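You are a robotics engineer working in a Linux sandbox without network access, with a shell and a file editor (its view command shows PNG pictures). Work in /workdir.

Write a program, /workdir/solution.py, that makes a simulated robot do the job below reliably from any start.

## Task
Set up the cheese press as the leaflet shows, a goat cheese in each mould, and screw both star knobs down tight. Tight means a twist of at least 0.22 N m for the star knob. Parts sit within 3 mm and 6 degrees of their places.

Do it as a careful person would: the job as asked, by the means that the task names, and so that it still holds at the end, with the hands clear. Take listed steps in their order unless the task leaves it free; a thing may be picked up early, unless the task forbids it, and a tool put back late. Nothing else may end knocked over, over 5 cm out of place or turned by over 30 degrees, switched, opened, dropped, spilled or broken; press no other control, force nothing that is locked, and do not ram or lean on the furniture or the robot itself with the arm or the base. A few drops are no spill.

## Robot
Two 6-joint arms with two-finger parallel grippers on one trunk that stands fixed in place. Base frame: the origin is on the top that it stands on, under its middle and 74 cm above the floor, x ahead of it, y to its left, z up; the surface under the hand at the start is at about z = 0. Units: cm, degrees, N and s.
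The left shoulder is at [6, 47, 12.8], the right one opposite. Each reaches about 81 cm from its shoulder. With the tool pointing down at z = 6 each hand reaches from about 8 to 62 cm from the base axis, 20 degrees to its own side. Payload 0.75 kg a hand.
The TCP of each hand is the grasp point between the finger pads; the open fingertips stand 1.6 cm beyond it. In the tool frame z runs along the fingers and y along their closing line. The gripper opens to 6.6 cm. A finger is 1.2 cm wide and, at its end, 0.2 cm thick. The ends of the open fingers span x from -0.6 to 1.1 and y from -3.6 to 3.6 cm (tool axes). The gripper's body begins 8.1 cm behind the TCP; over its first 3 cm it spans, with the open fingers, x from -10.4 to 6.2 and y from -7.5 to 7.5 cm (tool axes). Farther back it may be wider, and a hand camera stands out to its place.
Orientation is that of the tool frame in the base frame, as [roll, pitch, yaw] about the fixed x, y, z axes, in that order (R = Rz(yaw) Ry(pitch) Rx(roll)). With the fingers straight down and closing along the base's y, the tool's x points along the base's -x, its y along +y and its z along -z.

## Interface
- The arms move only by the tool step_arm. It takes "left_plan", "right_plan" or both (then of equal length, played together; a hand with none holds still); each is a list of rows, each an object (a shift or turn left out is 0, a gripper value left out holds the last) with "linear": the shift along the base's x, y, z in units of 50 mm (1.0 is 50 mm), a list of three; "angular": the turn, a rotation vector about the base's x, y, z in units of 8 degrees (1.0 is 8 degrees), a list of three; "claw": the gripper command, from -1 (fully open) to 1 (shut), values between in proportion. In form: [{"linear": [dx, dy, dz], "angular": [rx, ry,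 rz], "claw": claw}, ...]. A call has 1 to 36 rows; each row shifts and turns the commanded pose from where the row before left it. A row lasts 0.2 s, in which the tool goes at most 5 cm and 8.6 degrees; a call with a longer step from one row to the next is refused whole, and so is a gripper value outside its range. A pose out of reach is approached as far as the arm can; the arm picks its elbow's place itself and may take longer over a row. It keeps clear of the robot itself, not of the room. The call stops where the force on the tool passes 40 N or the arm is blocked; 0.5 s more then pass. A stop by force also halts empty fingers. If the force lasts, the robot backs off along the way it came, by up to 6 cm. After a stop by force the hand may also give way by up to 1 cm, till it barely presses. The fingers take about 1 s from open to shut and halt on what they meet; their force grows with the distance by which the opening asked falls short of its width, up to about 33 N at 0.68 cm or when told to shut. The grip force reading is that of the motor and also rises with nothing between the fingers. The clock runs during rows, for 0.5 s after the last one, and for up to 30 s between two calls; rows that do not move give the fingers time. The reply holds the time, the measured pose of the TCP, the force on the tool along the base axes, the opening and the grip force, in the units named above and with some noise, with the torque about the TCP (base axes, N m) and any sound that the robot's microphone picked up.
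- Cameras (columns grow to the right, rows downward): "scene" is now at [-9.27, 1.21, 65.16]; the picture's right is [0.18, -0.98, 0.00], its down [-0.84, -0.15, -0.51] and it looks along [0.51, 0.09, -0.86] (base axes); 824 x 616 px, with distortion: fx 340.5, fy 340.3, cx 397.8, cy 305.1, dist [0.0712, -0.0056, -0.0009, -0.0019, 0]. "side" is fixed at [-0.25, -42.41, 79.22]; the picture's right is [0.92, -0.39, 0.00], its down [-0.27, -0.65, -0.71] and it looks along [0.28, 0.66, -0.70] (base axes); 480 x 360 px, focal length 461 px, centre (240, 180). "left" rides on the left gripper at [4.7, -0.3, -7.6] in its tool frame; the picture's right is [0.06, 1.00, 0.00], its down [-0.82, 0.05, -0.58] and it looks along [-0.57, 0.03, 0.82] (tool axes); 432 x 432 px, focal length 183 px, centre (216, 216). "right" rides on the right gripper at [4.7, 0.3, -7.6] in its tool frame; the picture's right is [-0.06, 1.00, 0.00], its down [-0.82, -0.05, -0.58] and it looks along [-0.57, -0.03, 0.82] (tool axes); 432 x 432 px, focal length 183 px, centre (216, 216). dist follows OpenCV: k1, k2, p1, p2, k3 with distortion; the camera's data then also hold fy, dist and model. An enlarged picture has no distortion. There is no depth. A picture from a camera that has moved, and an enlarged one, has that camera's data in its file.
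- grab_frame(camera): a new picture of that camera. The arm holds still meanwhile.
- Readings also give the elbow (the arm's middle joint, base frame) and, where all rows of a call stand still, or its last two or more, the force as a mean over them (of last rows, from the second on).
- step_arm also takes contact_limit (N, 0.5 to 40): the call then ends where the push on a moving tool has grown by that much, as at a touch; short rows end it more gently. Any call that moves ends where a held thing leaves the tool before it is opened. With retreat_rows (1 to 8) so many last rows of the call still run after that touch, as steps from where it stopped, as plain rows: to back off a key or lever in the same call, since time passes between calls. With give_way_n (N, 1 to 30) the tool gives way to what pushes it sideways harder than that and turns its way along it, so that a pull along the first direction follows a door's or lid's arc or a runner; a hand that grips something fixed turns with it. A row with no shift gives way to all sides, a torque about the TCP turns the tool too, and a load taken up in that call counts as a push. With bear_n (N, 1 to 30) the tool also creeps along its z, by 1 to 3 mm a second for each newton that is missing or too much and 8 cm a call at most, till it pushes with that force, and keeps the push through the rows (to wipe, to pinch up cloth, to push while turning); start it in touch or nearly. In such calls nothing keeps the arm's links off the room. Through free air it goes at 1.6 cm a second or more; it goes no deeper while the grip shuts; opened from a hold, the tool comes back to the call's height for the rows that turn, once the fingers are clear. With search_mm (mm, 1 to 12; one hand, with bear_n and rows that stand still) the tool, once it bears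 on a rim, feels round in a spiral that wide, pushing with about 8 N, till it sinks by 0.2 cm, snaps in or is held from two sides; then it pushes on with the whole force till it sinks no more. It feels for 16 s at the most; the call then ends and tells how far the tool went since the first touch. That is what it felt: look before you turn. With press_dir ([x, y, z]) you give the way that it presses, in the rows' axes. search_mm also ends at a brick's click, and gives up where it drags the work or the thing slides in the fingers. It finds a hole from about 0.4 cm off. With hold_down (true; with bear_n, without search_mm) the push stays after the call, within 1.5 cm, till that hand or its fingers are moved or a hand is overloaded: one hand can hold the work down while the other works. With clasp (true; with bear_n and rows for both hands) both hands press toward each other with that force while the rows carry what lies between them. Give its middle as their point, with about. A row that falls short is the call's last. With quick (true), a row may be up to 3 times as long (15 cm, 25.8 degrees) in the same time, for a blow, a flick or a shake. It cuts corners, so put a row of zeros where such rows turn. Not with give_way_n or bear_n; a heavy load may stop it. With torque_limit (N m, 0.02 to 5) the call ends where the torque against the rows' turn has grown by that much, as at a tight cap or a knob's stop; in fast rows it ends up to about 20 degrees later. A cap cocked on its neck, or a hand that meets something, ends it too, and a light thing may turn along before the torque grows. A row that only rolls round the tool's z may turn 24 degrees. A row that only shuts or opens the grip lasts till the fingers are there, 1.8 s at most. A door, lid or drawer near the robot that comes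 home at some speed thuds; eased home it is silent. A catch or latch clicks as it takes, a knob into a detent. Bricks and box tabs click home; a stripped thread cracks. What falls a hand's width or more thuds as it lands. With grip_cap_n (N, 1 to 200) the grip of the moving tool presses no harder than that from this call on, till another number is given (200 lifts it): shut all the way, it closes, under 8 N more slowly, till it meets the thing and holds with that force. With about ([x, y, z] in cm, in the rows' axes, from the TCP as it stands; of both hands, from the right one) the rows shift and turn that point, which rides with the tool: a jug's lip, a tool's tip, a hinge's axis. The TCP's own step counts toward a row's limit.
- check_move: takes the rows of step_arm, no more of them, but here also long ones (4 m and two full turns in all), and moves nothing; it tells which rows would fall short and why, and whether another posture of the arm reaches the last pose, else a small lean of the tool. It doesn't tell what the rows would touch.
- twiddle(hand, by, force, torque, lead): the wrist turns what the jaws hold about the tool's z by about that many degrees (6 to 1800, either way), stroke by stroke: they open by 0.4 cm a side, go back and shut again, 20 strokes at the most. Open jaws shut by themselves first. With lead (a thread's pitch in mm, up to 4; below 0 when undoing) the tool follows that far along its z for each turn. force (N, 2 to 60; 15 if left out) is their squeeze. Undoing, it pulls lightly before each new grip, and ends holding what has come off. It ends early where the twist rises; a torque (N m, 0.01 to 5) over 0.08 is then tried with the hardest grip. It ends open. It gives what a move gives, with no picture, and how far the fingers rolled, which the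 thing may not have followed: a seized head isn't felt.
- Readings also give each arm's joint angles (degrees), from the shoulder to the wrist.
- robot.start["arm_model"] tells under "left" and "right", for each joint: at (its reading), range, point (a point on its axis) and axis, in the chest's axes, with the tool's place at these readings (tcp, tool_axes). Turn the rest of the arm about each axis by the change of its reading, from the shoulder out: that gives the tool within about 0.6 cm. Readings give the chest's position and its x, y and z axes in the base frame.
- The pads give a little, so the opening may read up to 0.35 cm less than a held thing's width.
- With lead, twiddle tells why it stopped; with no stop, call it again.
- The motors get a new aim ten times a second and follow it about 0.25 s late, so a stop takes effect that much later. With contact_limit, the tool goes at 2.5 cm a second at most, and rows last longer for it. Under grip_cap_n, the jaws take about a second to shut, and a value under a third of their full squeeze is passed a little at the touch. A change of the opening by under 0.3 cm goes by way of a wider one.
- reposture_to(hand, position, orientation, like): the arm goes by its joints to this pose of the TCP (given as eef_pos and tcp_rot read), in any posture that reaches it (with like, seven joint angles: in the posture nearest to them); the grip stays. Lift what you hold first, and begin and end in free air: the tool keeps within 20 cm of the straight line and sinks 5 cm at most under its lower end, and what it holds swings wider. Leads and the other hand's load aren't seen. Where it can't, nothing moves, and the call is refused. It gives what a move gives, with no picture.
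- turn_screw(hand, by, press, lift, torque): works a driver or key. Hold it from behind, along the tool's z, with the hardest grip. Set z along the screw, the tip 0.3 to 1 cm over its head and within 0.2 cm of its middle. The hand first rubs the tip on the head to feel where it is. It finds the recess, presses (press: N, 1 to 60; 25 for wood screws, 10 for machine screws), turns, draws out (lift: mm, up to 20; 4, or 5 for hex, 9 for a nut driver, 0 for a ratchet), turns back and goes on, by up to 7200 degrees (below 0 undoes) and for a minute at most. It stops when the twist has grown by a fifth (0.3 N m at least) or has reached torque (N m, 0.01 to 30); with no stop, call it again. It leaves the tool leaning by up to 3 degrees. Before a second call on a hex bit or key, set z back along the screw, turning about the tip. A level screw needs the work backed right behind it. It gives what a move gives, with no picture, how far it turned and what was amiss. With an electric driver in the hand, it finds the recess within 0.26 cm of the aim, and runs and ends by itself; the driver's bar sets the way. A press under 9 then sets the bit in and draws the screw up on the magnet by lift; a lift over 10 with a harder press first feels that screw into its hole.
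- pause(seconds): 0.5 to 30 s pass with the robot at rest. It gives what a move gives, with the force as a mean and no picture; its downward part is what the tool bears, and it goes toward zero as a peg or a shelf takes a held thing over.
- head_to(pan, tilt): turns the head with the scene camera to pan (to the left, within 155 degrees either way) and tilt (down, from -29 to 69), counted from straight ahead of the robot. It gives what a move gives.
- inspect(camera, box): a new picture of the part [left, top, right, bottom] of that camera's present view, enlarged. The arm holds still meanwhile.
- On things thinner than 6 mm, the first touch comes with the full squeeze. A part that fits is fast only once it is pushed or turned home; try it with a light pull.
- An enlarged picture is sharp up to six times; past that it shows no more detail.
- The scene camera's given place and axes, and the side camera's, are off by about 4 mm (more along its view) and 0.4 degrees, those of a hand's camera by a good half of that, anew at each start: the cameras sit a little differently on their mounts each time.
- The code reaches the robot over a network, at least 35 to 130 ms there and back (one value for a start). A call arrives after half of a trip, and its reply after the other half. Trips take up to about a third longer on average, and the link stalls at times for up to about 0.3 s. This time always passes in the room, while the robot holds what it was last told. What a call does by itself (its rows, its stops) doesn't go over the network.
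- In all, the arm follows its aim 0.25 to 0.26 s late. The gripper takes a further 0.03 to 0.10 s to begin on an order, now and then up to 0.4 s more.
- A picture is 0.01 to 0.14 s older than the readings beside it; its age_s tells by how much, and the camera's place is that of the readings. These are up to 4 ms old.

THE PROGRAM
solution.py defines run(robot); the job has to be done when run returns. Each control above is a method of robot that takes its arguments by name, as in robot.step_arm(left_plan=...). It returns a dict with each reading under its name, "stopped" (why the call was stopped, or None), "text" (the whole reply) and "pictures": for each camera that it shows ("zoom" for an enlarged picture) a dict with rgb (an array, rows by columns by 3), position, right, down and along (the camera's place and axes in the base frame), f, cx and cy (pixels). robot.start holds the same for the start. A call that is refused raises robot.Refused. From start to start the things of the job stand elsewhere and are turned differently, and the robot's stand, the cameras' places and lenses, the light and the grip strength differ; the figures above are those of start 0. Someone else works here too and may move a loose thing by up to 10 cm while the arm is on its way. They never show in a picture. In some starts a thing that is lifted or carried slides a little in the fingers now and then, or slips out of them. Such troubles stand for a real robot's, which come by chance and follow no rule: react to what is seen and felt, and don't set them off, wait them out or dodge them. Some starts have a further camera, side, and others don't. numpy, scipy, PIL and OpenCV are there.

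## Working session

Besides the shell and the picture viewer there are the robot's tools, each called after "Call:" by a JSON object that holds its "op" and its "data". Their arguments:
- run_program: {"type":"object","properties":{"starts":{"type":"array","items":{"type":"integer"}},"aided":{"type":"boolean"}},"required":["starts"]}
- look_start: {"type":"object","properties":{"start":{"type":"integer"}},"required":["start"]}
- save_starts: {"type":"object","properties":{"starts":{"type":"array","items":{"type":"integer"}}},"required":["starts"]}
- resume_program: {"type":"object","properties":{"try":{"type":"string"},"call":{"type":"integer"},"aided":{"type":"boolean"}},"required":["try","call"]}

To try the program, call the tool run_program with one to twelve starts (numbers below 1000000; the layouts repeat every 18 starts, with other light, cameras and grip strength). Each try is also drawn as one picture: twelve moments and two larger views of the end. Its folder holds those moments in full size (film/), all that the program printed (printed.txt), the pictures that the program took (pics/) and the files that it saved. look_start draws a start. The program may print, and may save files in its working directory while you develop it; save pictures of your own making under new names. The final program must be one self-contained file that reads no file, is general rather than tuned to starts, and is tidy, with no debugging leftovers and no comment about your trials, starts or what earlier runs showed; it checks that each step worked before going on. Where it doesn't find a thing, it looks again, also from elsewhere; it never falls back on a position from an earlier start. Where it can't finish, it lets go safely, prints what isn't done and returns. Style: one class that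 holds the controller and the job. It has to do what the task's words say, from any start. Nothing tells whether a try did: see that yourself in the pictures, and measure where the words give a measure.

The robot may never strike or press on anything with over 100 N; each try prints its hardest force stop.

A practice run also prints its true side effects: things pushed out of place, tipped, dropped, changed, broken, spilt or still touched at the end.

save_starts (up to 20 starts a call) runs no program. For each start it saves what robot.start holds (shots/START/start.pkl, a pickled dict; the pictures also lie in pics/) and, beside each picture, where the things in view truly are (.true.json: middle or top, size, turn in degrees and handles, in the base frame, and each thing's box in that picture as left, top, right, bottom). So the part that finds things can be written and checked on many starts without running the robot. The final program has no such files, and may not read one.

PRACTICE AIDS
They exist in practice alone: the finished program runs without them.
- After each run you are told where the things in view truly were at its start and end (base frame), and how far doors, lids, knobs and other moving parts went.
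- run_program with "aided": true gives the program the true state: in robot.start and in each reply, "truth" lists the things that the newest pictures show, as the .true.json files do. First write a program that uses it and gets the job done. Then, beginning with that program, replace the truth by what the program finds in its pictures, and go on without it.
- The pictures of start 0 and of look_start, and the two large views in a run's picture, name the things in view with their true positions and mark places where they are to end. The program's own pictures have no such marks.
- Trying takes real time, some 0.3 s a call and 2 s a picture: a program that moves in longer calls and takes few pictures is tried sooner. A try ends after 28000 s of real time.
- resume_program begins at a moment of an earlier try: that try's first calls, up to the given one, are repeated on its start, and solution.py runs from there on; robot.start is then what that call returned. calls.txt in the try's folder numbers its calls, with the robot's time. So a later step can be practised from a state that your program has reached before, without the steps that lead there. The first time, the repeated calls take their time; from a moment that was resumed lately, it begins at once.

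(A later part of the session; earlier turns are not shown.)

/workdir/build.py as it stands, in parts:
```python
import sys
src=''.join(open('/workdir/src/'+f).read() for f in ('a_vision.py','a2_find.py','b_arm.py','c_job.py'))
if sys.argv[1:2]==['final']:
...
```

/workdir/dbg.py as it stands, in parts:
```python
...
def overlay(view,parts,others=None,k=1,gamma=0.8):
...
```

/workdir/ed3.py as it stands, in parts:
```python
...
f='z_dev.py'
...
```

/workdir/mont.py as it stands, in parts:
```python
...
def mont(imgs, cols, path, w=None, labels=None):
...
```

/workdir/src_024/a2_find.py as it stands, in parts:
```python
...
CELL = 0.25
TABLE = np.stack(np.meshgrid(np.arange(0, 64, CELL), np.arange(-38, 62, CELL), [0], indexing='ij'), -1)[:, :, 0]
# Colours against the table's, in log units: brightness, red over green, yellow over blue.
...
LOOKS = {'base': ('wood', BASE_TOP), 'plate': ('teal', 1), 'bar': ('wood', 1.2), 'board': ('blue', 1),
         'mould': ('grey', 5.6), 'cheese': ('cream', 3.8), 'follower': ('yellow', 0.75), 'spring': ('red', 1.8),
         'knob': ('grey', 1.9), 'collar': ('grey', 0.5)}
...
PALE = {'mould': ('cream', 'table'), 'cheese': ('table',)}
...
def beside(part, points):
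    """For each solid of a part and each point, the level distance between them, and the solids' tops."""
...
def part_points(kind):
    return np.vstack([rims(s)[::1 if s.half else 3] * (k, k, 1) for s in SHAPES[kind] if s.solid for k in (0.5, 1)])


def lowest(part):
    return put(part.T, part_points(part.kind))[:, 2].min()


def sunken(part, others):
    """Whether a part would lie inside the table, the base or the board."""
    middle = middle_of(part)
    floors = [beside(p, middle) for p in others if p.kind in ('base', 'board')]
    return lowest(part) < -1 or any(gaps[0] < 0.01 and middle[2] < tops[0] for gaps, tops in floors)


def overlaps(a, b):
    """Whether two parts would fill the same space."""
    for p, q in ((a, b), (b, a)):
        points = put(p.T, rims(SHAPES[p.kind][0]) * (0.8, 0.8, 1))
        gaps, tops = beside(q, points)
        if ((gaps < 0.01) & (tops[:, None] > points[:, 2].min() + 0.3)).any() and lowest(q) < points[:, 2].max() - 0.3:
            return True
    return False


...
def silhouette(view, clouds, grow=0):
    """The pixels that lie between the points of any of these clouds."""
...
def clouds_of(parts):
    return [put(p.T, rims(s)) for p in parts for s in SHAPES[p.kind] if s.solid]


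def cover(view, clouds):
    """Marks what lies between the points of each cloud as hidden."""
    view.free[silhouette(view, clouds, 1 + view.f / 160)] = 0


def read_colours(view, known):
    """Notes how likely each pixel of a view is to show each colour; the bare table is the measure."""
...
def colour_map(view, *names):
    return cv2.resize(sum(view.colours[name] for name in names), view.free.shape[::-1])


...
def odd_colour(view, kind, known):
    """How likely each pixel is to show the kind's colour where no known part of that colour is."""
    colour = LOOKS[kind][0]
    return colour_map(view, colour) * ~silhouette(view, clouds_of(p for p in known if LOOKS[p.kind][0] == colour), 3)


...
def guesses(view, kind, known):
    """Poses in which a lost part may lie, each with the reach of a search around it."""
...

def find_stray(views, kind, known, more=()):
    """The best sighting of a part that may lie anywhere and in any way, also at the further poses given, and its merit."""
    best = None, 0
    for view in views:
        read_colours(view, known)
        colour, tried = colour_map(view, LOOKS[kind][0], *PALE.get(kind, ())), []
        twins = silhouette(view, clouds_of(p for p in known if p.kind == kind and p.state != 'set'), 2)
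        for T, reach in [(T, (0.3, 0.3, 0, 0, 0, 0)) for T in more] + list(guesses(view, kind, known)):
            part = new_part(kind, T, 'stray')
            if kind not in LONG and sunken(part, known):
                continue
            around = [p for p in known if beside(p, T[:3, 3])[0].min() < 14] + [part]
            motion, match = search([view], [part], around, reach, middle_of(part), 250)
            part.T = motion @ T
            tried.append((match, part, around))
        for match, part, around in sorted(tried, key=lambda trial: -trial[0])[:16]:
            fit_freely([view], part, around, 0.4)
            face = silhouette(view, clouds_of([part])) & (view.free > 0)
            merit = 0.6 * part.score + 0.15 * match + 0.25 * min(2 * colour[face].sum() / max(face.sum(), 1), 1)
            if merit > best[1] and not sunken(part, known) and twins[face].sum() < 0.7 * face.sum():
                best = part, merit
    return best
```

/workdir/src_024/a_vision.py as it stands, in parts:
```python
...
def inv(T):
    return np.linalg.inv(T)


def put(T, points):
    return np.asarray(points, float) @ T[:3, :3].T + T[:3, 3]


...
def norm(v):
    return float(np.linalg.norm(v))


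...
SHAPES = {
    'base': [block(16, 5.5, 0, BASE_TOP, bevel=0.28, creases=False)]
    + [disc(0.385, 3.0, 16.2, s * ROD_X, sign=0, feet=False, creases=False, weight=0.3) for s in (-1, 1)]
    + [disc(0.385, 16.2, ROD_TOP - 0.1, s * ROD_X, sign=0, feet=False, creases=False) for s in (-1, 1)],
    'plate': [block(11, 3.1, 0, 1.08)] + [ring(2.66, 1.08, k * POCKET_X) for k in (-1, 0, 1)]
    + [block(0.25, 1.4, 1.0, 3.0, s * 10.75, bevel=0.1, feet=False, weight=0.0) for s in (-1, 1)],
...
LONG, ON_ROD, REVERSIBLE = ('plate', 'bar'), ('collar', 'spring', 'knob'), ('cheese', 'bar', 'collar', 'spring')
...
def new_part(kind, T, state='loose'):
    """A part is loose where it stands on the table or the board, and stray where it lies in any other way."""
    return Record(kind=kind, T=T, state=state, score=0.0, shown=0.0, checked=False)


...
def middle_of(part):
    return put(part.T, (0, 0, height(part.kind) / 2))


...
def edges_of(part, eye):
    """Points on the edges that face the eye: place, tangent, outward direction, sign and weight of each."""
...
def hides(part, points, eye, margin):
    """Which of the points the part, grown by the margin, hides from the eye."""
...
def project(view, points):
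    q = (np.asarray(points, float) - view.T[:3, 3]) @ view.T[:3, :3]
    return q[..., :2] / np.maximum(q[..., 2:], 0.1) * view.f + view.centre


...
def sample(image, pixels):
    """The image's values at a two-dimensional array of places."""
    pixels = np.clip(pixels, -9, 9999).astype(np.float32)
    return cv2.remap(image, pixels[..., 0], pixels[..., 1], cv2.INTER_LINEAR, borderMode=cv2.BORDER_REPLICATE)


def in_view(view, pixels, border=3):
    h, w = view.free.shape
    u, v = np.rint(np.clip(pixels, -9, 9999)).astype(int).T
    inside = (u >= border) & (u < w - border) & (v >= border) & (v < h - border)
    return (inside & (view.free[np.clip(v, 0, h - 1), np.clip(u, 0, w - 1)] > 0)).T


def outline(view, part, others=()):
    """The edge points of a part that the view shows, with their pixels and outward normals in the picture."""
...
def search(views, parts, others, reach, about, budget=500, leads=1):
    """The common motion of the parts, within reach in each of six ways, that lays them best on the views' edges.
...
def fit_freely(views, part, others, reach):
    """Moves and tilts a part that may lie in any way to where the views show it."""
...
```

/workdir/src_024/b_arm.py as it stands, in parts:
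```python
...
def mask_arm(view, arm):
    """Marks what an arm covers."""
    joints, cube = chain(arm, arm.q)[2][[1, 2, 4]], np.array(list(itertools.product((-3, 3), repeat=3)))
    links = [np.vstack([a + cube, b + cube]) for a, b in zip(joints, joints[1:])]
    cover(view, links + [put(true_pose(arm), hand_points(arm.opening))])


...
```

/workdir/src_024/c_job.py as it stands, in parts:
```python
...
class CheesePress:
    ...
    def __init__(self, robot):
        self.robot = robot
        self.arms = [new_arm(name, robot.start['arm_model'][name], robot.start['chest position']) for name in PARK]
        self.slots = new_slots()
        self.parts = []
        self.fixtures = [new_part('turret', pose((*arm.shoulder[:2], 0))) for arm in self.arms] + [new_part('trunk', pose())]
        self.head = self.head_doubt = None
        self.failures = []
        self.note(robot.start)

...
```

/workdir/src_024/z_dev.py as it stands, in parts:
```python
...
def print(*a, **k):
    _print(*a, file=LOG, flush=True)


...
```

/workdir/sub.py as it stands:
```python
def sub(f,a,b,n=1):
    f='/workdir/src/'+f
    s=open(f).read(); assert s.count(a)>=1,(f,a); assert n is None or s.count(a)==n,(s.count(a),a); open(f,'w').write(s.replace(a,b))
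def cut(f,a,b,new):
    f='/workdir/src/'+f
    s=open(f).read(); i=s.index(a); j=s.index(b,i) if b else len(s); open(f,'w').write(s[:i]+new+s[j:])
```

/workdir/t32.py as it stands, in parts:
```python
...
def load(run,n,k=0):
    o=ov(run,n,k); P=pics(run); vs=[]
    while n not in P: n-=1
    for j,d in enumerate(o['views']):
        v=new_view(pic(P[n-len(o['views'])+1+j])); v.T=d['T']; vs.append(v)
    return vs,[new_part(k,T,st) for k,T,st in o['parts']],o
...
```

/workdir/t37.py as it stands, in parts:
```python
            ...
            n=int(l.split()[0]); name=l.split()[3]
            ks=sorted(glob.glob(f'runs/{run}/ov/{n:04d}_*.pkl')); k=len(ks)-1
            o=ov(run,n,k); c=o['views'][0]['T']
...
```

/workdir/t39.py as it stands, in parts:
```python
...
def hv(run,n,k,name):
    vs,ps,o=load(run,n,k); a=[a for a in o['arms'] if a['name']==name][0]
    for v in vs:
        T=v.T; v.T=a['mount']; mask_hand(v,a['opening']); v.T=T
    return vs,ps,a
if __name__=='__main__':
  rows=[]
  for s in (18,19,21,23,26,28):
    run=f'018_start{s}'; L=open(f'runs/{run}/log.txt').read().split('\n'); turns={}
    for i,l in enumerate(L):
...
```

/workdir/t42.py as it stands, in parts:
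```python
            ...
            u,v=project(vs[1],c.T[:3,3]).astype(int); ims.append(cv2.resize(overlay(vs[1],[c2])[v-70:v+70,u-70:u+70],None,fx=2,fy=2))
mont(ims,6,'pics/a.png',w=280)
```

```bash
cd /workdir && cat > bench.py <<'E'
import sys,glob,os,re
from t39 import *
import pickle
def fixtures(run):
    c=pickle.load(open(sorted(glob.glob(f'runs/{run}/ck/*.pkl'))[0],'rb')); return c[3]['fixtures']
def scene(run,n):
    L=[l for l in open(f'runs/{run}/log.txt') if l.split() and l.split()[0]==str(n)]
    fx=fixtures(run)
    m=[re.search(r'(?:look|NOLOOK) (left|right)',l) for l in L]; m=[x for x in m if x]
    k=len(glob.glob(f'runs/{run}/ov/{n:04d}_*.pkl'))-1
    if m:
        vs,ps,a=hv(run,n,k,m[0][1]); vs=vs[:1]; cover(vs[0],clouds_of(fx))
        cks=[f for f in sorted(glob.glob(f'runs/{run}/ck/*.pkl')) if int(f[-8:-4])<=n]
        ps=[new_part(p.kind,p.T,p.state) for p in pickle.load(open(cks[-1],'rb'))[3]['parts']]
    else:
        vs,ps,o=load(run,n,k)
        for v in vs:
            cover(v,clouds_of(fx))
            for a in o['arms']: mask_arm(v,Record(**a))
    return vs,[p for p in ps if p.state not in('stray','held')]
if __name__=='__main__':
    ims=[];lab=[]
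    for a in sys.argv[1:]:
        run,n,kind=a.split(':'); vs,ps=scene(run.replace('_','_start'),int(n))
        t=time.time(); part,merit=find_stray(vs,kind,ps)
        print(a,round(merit,2),*([middle_of(part),part.T[:3,2],round(part.score,2)] if part else []),'%.1f s'%(time.time()-t),flush=True)
        if part:
            v=max(vs,key=lambda v:len(outline(v,part).P)); u,w=project(v,middle_of(part)).astype(int)+100
            im=np.pad(overlay(v,[part],ps+[part]),((100,100),(100,100),(0,0))); u=np.clip(u,90,im.shape[1]-90); w=np.clip(w,90,im.shape[0]-90)
            ims.append(im[w-90:w+90,u-90:u+90]); lab.append('%s %.2f'%(a,merit))
    mont(ims,6,os.environ.get('OUT','pics/a.png'),labels=lab,w=280)
E
export OMP_NUM_THREADS=1
(OUT=pics/a.png python3 bench.py 018_21:10:knob 018_22:967:knob 018_22:971:knob 018_22:995:knob 018_22:999:knob 018_24:939:knob 018_24:947:knob 018_24:961:knob 018_26:280:cheese 018_26:284:cheese 018_27:959:knob 018_27:963:knob 018_27:1143:knob 018_27:1147:knob 018_32:1105:knob 018_32:1109:knob 020_28:63:knob 020_28:67:knob > /tmp/b1.txt 2>&1 &
OUT=pics/b.png python3 bench.py 021_40:1099:spring 021_40:1103:spring 022_61:41:collar 022_61:41:spring 022_61:41:knob 022_63:43:knob 022_63:47:knob 022_66:42:knob 022_66:46:knob 022_69:137:mould 022_69:141:mould 024_75:10:knob 024_78:309:cheese 024_78:335:cheese 024_81:44:knob 024_81:170:mould 024_81:174:mould 024_81:226:mould > /tmp/b2.txt 2>&1; wait); cat /tmp/b1.txt /tmp/b2.txt
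```

```text
018_21:10:knob 0.79 [46.62 23.69  1.31] [-0.67 -0.39  0.63] 0.72 6.0 s
018_22:967:knob 0.83 [42.02 30.25  1.89] [-0.29 -0.38 -0.88] 0.77 5.5 s
018_22:971:knob 0.34 [39.04 37.07  2.16] [-1.    0.03 -0.08] 0.39 2.4 s
018_22:995:knob 0.81 [43.12 30.48  1.04] [ 0.03 -0.09 -1.  ] 0.75 5.1 s
018_22:999:knob 0.42 [41.32 29.96  1.94] [0.79 0.6  0.16] 0.31 2.0 s
018_24:939:knob 0.72 [11.2   0.03  1.97] [0.96 0.03 0.28] 0.81 5.8 s
018_24:947:knob 0.86 [ 19.21 -10.81   1.9 ] [-0.04  1.    0.01] 0.97 3.8 s
018_24:961:knob 0.64 [31.5  30.59  1.22] [0.1  0.83 0.55] 0.63 3.1 s
018_26:280:cheese 0.98 [23.02 37.64  2.05] [-0.01 -0.01  1.  ] 0.98 9.4 s
018_26:284:cheese 0.95 [22.48 36.91  3.02] [ 0.01 -0.01  1.  ] 0.99 3.5 s
018_27:959:knob 0.89 [ 15.44 -21.84   1.63] [-0.98  0.19 -0.1 ] 0.84 5.5 s
018_27:963:knob 0.92 [ 14.3  -21.87   1.27] [ 0.76 -0.05  0.64] 0.88 3.2 s
018_27:1143:knob 0.79 [ 19.73 -14.7    2.1 ] [-0.15 -0.12 -0.98] 0.71 6.0 s
018_27:1147:knob 0.88 [ 19.39 -15.01   2.1 ] [ 0.32  0.37 -0.87] 0.84 3.4 s
018_32:1105:knob 0.91 [ 25.55 -14.7    1.29] [-0.68  0.38  0.63] 1.0 5.9 s
018_32:1109:knob 0.83 [ 24.72 -13.97   4.24] [-0.36 -0.29 -0.89] 0.78 3.1 s
020_28:63:knob 0.76 [33.62 15.71  1.4 ] [0.33 0.43 0.84] 0.69 5.5 s
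020_28:67:knob 0.78 [34.66 27.41  1.19] [ 0.76 -0.01  0.65] 0.78 2.0 s
021_40:1099:spring 0.94 [27.6  12.13  0.58] [-0.96  0.28 -0.02] 0.92 6.0 s
021_40:1103:spring 0.93 [26.81 12.02  1.75] [ 0.44 -0.33  0.83] 0.88 2.6 s
022_61:41:collar 0.72 [33.57 18.24  1.27] [ 0.39 -0.92  0.11] 0.59 5.2 s
022_61:41:spring 0.9 [34.33 18.89  1.85] [-0.56 -0.23  0.8 ] 0.87 5.6 s
022_61:41:knob 0.78 [31.91 18.87  1.28] [-0.76 -0.09  0.64] 0.68 7.2 s
022_63:43:knob 0.83 [39.61 12.69  1.85] [0.47 0.88 0.05] 0.77 6.6 s
022_63:47:knob 0.84 [41.14 13.76  1.53] [ 0.51 -0.54  0.67] 0.77 4.1 s
022_66:42:knob 0.79 [18.76 -5.74  3.77] [0.29 0.69 0.66] 0.75 6.5 s
022_66:46:knob 0.84 [18.88 -5.76  3.61] [0.32 0.66 0.68] 0.83 4.0 s
022_69:137:mould 0.99 [19.17 12.51  5.63] [-0.02 -0.01  1.  ] 0.98 12.6 s
022_69:141:mould 0.93 [20.23 11.28  2.36] [ 1.   -0.04 -0.08] 0.89 5.4 s
024_75:10:knob 0.81 [47.02 24.03  1.39] [-0.43 -0.57  0.71] 0.72 7.1 s
024_78:309:cheese 0.84 [16.67 -0.76  9.82] [-0.42  0.36  0.83] 0.75 8.6 s
024_78:335:cheese 0.53 [ 20.27 -13.32   2.15] [ 1.   -0.06  0.08] 0.3 2.5 s
024_81:44:knob 0.7 [25.86 35.55  1.22] [0.61 0.07 0.79] 0.62 3.9 s
024_81:170:mould 0.78 [28.04 25.8   2.18] [0.06 0.99 0.13] 0.71 6.0 s
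024_81:174:mould 0.93 [34.79 36.45  2.8 ] [ 0.07  0.04 -1.  ] 0.92 3.3 s
024_81:226:mould 0.79 [21.98 13.3   3.81] [-0.1  -0.7   0.71] 0.88 3.8 s
```

View /workdir/pics/a.png

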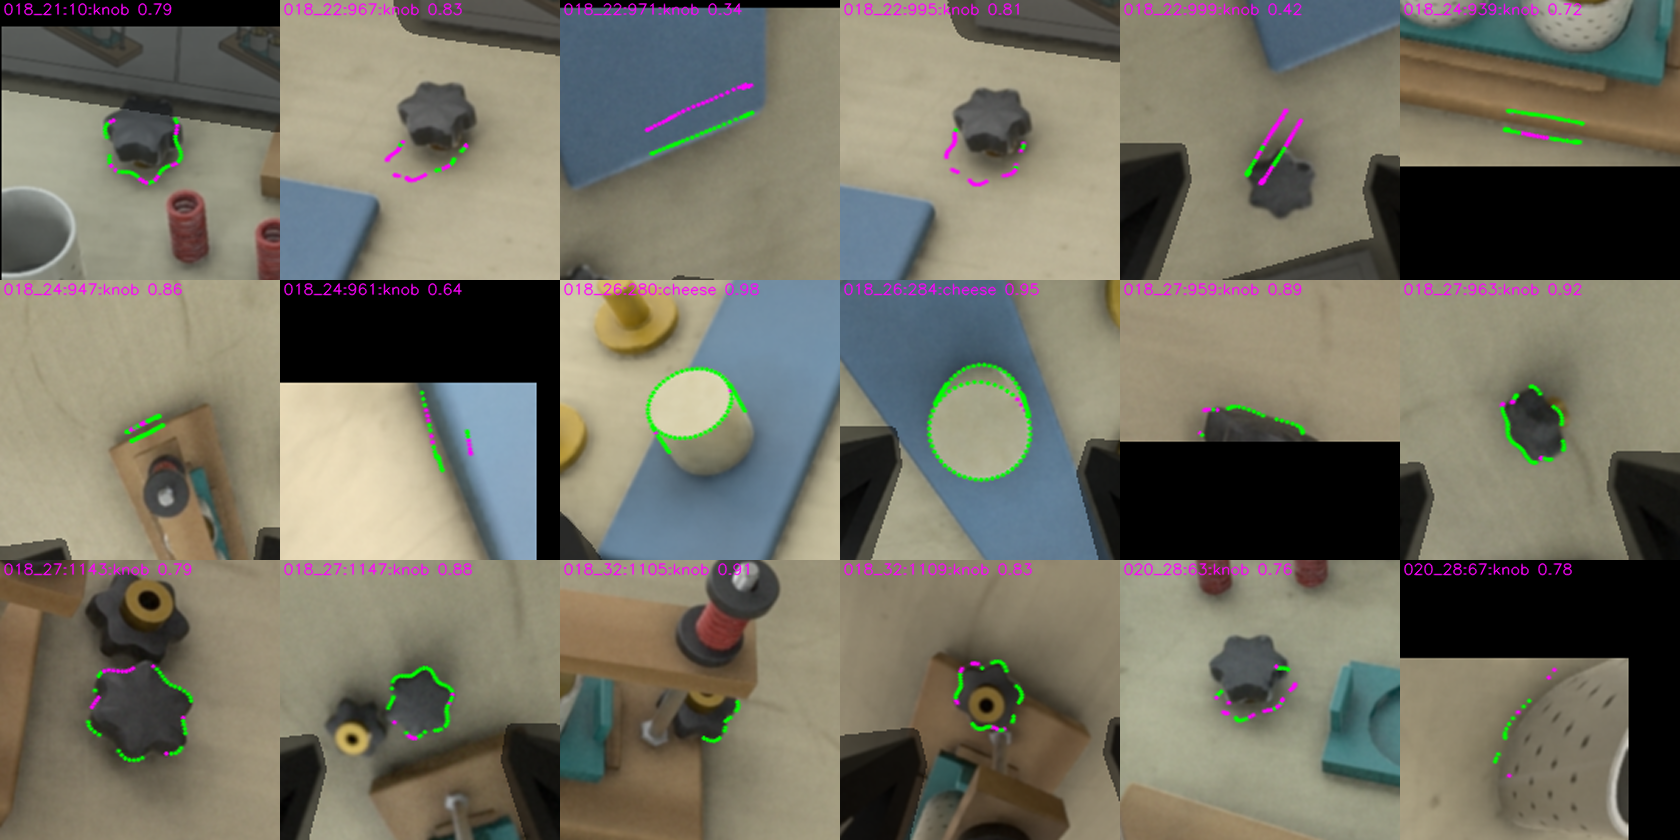

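View /workdir/pics/b.png

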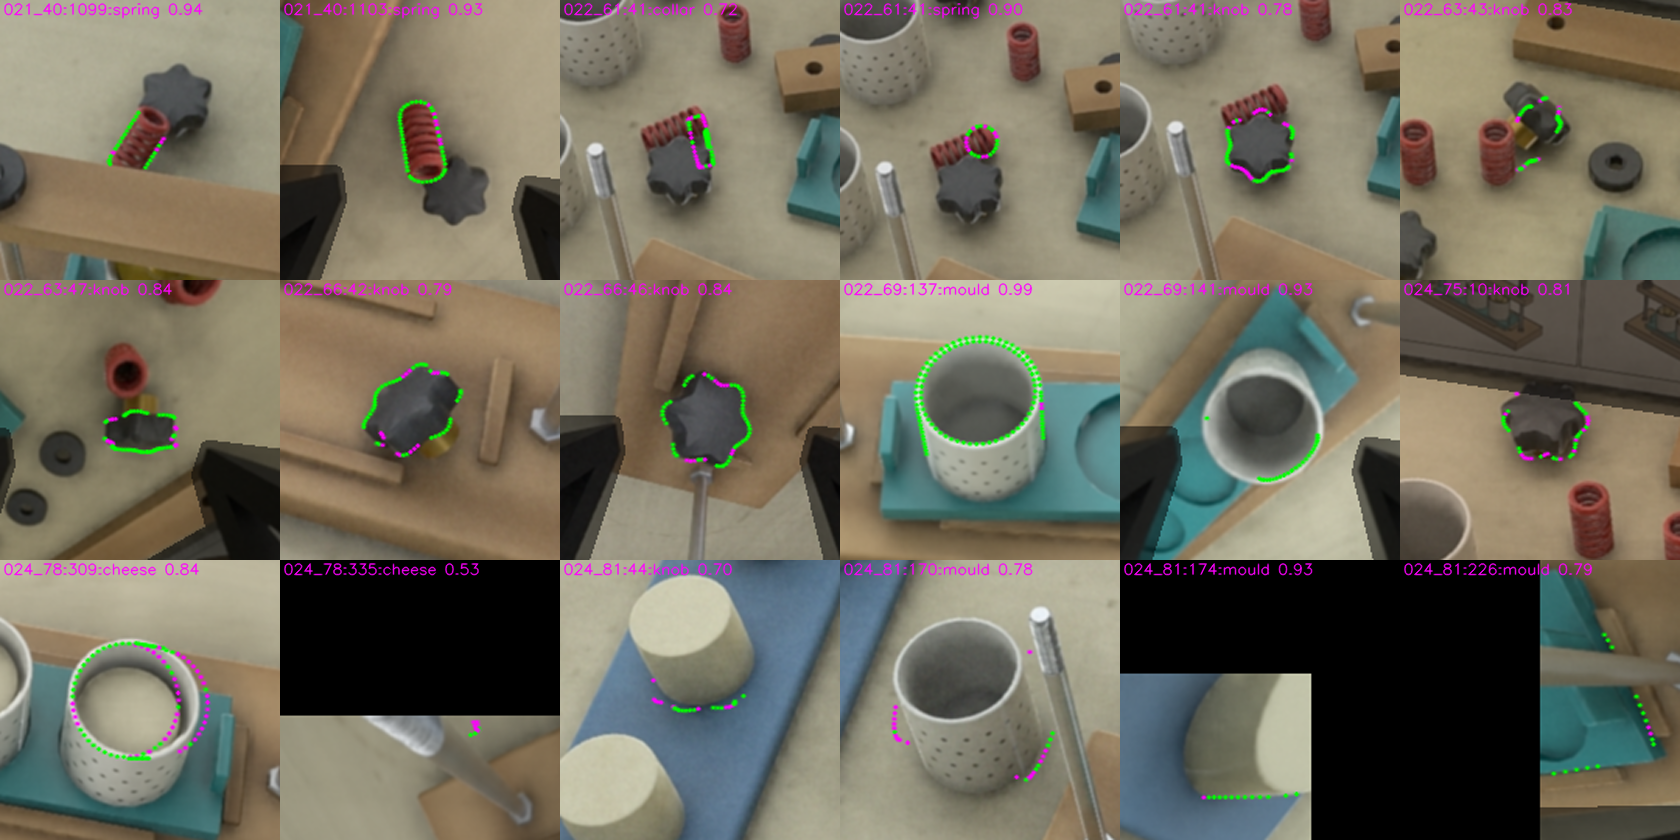

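```bash
cd /workdir && python3 - <<'E'
from sub import *
sub('a2_find.py','np.arange(0, 64, CELL)','np.arange(-8, 64, CELL)')
cut('a2_find.py','def sunken(part, others):','def overlaps(a, b):','''def clashes(part, others):
    """Whether a part would lie inside the table or another part; a smaller one may lie in a mould."""
    def inside(a, b):
        s, place = SHAPES[b.kind][0], put(inv(b.T), middle_of(a))
        return s.z0 < place[2] < s.z1 and ((np.abs(place[:2]) < s.half).all() if s.half else norm(place[:2]) < s.r)
    solid = [p for p in others if p.kind != 'mould' or part.kind == 'mould']
    return lowest(part) < -1 or any(inside(part, p) or inside(p, part) for p in solid)


''')
cut('a2_find.py','def find_stray(',None,'''def without_edges(view, known):
    """A copy of the view in which the edges of the known parts are hidden."""
    view = Record(**vars(view))
    lines, view.free = [outline(view, part, known) for part in known], view.free.copy()
    for line in lines:
        for (u, v), depth in zip(line.uv, (line.P - view.T[:3, 3]) @ view.T[:3, 2]):
            cv2.circle(view.free, (round(u), round(v)), round(0.25 * view.f / depth), 0, -1)
    return view


def presence(view, colour, part, around, least):
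    """How far a view can bear out a part: at least this share of its outline should show, and its face in its colour."""
    eye, middle = view.T[:3, 3], middle_of(part)
    shown = outline(view, part, around + [part]).weight.sum() / edges_of(part, eye)[:, 10].sum()
    points = middle + 0.85 * (put(part.T, part_points(part.kind)) - middle)
    points = points[in_view(view, project(view, points), 0)]
    for other in around:
        points = points[~hides(other, points, eye, 0)]
    return min(shown / least, 1) * min(1.6 * sample(colour, project(view, points)[None]).mean(), 1) if len(points) else 0.0


def find_stray(views, kind, known, seats=(), hints=(), ghosts=()):
    """The best sighting of a part that may lie anywhere and in any way, also in these seats or as hinted, and its merit.

    Ghosts are the places of earlier sightings that were not borne out.
    """
    best = None, 0
    for whole in views:
        read_colours(whole, known)
        view, tried = without_edges(whole, known), []
        colour, odd = colour_map(view, LOOKS[kind][0], *PALE.get(kind, ())), odd_colour(view, kind, known)
        poses = [(T, (0.3, 0.3, 0, 0, 0, 0), least) for given, least in ((seats, 0.15), (hints, 0.6)) for T in given]
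        for T, reach, least in poses + [(*guess, 0.6) for guess in guesses(whole, kind, known)]:
            part = new_part(kind, T, 'stray')
            around = [p for p in known if beside(p, T[:3, 3])[0].min() < 14]
            if kind in LONG or not clashes(part, around):
                motion, match = search([view], [part], around + [part], reach, middle_of(part), 250)
                part.T = motion @ T
                least /= 1 + (kind in LONG)
                tried.append((match * presence(view, colour, part, around, least), part, around, least))
        for _, part, around, least in sorted(tried, key=lambda trial: -trial[0])[:16]:
            fit_freely([view], part, around + [part], 0.4)
            clouds, size = clouds_of([part]), view.f / norm(middle_of(part) - view.T[:3, 3])
            band = silhouette(view, clouds, 0.7 * size) & ~silhouette(view, clouds, 0.15 * size) & (view.free > 0)
            merit = part.score * presence(view, colour, part, around, least) - odd[band].sum() / max(band.sum(), 1)
            merit -= 0.1 * sum(norm(ghost - middle_of(part)) < 2.5 for ghost in ghosts)
            if merit > best[1] and not clashes(part, around):
                best = part, merit
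    return best
''')
E
cat > runb.sh <<'E'
export OMP_NUM_THREADS=1
(OUT=pics/a.png python3 bench.py 018_21:10:knob 018_22:967:knob 018_22:971:knob 018_22:995:knob 018_22:999:knob 018_24:939:knob 018_24:947:knob 018_24:961:knob 018_26:280:cheese 018_26:284:cheese 018_27:959:knob 018_27:963:knob 018_27:1143:knob 018_27:1147:knob 018_32:1105:knob 018_32:1109:knob 020_28:63:knob 020_28:67:knob > /tmp/b1.txt 2>&1 &
OUT=pics/b.png python3 bench.py 021_40:1099:spring 021_40:1103:spring 022_61:41:collar 022_61:41:spring 022_61:41:knob 022_63:43:knob 022_63:47:knob 022_66:42:knob 022_66:46:knob 022_69:137:mould 022_69:141:mould 024_75:10:knob 024_78:309:cheese 024_78:335:cheese 024_81:44:knob 024_81:170:mould 024_81:174:mould 024_81:226:mould > /tmp/b2.txt 2>&1; wait); cat /tmp/b1.txt /tmp/b2.txt
python3 -c "
import cv2,numpy as np
cv2.imwrite('pics/a.png',np.vstack([cv2.imread('pics/a.png'),cv2.imread('pics/b.png')]))"
E
bash runb.sh
```

```text
018_21:10:knob 0.7 [46.62 23.69  1.31] [-0.67 -0.39  0.63] 0.72 8.1 s
018_22:967:knob 0.54 [11.03 16.35  2.  ] [0.95 0.04 0.3 ] 0.67 7.2 s
018_22:971:knob 0.39 [43.6  30.22  1.16] [-0.88  0.02  0.47] 0.4 3.3 s
018_22:995:knob 0.52 [41.86 28.52  1.49] [0.22 0.69 0.69] 0.8 7.5 s
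018_22:999:knob 0.28 [43.08 29.6   1.32] [0.05 0.76 0.65] 0.41 3.0 s
018_24:939:knob 0.49 [29.56 18.38  1.74] [0.77 0.57 0.3 ] 0.54 7.9 s
018_24:947:knob 0.51 [ 17.23 -10.9    4.3 ] [-0.04  1.    0.08] 0.91 3.9 s
018_24:961:knob 0.36 [37.92 30.43  1.32] [-0.01  0.89  0.46] 0.69 3.7 s
018_26:280:cheese 0.99 [22.68 37.26  2.66] [-0. -0.  1.] 0.99 11.3 s
018_26:284:cheese 0.99 [22.48 36.91  3.02] [ 0.01 -0.01  1.  ] 0.99 4.3 s
018_27:959:knob 0.69 [ 14.13 -21.64   1.7 ] [ 0.8  -0.04  0.6 ] 0.85 8.5 s
018_27:963:knob 0.78 [ 14.3  -21.87   1.27] [ 0.76 -0.05  0.64] 0.88 3.8 s
018_27:1143:knob 0.45 [ 19.56 -14.72   0.96] [ 0.03 -0.04  1.  ] 0.8 8.4 s
018_27:1147:knob 0.37 [ 19.39 -15.01   2.1 ] [ 0.32  0.37 -0.87] 0.83 4.6 s
018_32:1105:knob 0.47 [ 23.5  -15.83   1.92] [ 0.4   0.92 -0.01] 0.66 10.4 s
018_32:1109:knob 0.41 [ 25.64 -15.69   1.94] [-0.01  0.99 -0.11] 0.64 3.9 s
020_28:63:knob 0.66 [32.97 15.94  1.38] [0.71 0.21 0.67] 0.67 6.1 s
020_28:67:knob 0.48 [34.97 16.8   1.21] [-0.86 -0.19  0.48] 0.5 2.5 s
021_40:1099:spring 0.74 [25.99 11.8   2.8 ] [ 0.97 -0.25  0.01] 0.75 10.9 s
021_40:1103:spring 0.86 [26.79 12.06  1.87] [ 0.43 -0.31  0.85] 0.87 3.5 s
022_61:41:collar 0.22 [29.69 18.17  0.93] [0.28 0.35 0.89] 0.57 6.0 s
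022_61:41:spring 0.67 [34.27 19.    1.99] [-0.53 -0.16  0.83] 0.78 6.8 s
022_61:41:knob 0.46 [31.91 18.87  1.28] [-0.76 -0.09  0.64] 0.68 7.8 s
022_63:43:knob 0.55 [40.11 13.35  1.55] [ 0.02 -0.76  0.64] 0.69 5.7 s
022_63:47:knob 0.7 [41.18 13.69  1.34] [ 0.51 -0.53  0.67] 0.78 4.2 s
022_66:42:knob 0.7 [18.76 -5.74  3.77] [0.29 0.69 0.66] 0.75 7.8 s
022_66:46:knob 0.77 [18.88 -5.76  3.61] [0.32 0.66 0.68] 0.83 4.3 s
022_69:137:mould 0.96 [19.25 12.56  5.49] [-0.02 -0.02  1.  ] 0.99 14.8 s
022_69:141:mould 0.52 [19.14 11.82  4.84] [ 1.    0.04 -0.02] 0.62 6.2 s
024_75:10:knob 0.61 [46.78 23.63  1.42] [-0.76 -0.09  0.64] 0.63 8.0 s
024_78:309:cheese 0.85 [20.42 24.43  2.47] [ 0.12 -0.99  0.08] 0.86 11.8 s
024_78:335:cheese 0.34 [17.6  -9.45  4.08] [-0.71 -0.68  0.18] 0.43 4.9 s
024_81:44:knob 0.5 [14.4   6.47  2.2 ] [ 0.95 -0.09  0.29] 0.86 6.0 s
024_81:170:mould 0.44 [14.32  0.25  2.57] [0.89 0.42 0.18] 0.52 10.0 s
024_81:174:mould 0.39 [28.85 19.83  6.23] [ 0.18  0.91 -0.37] 0.4 4.3 s
024_81:226:mould 0.4 [29.32 22.42  9.13] [-0.86 -0.04 -0.51] 0.43 6.7 s
```

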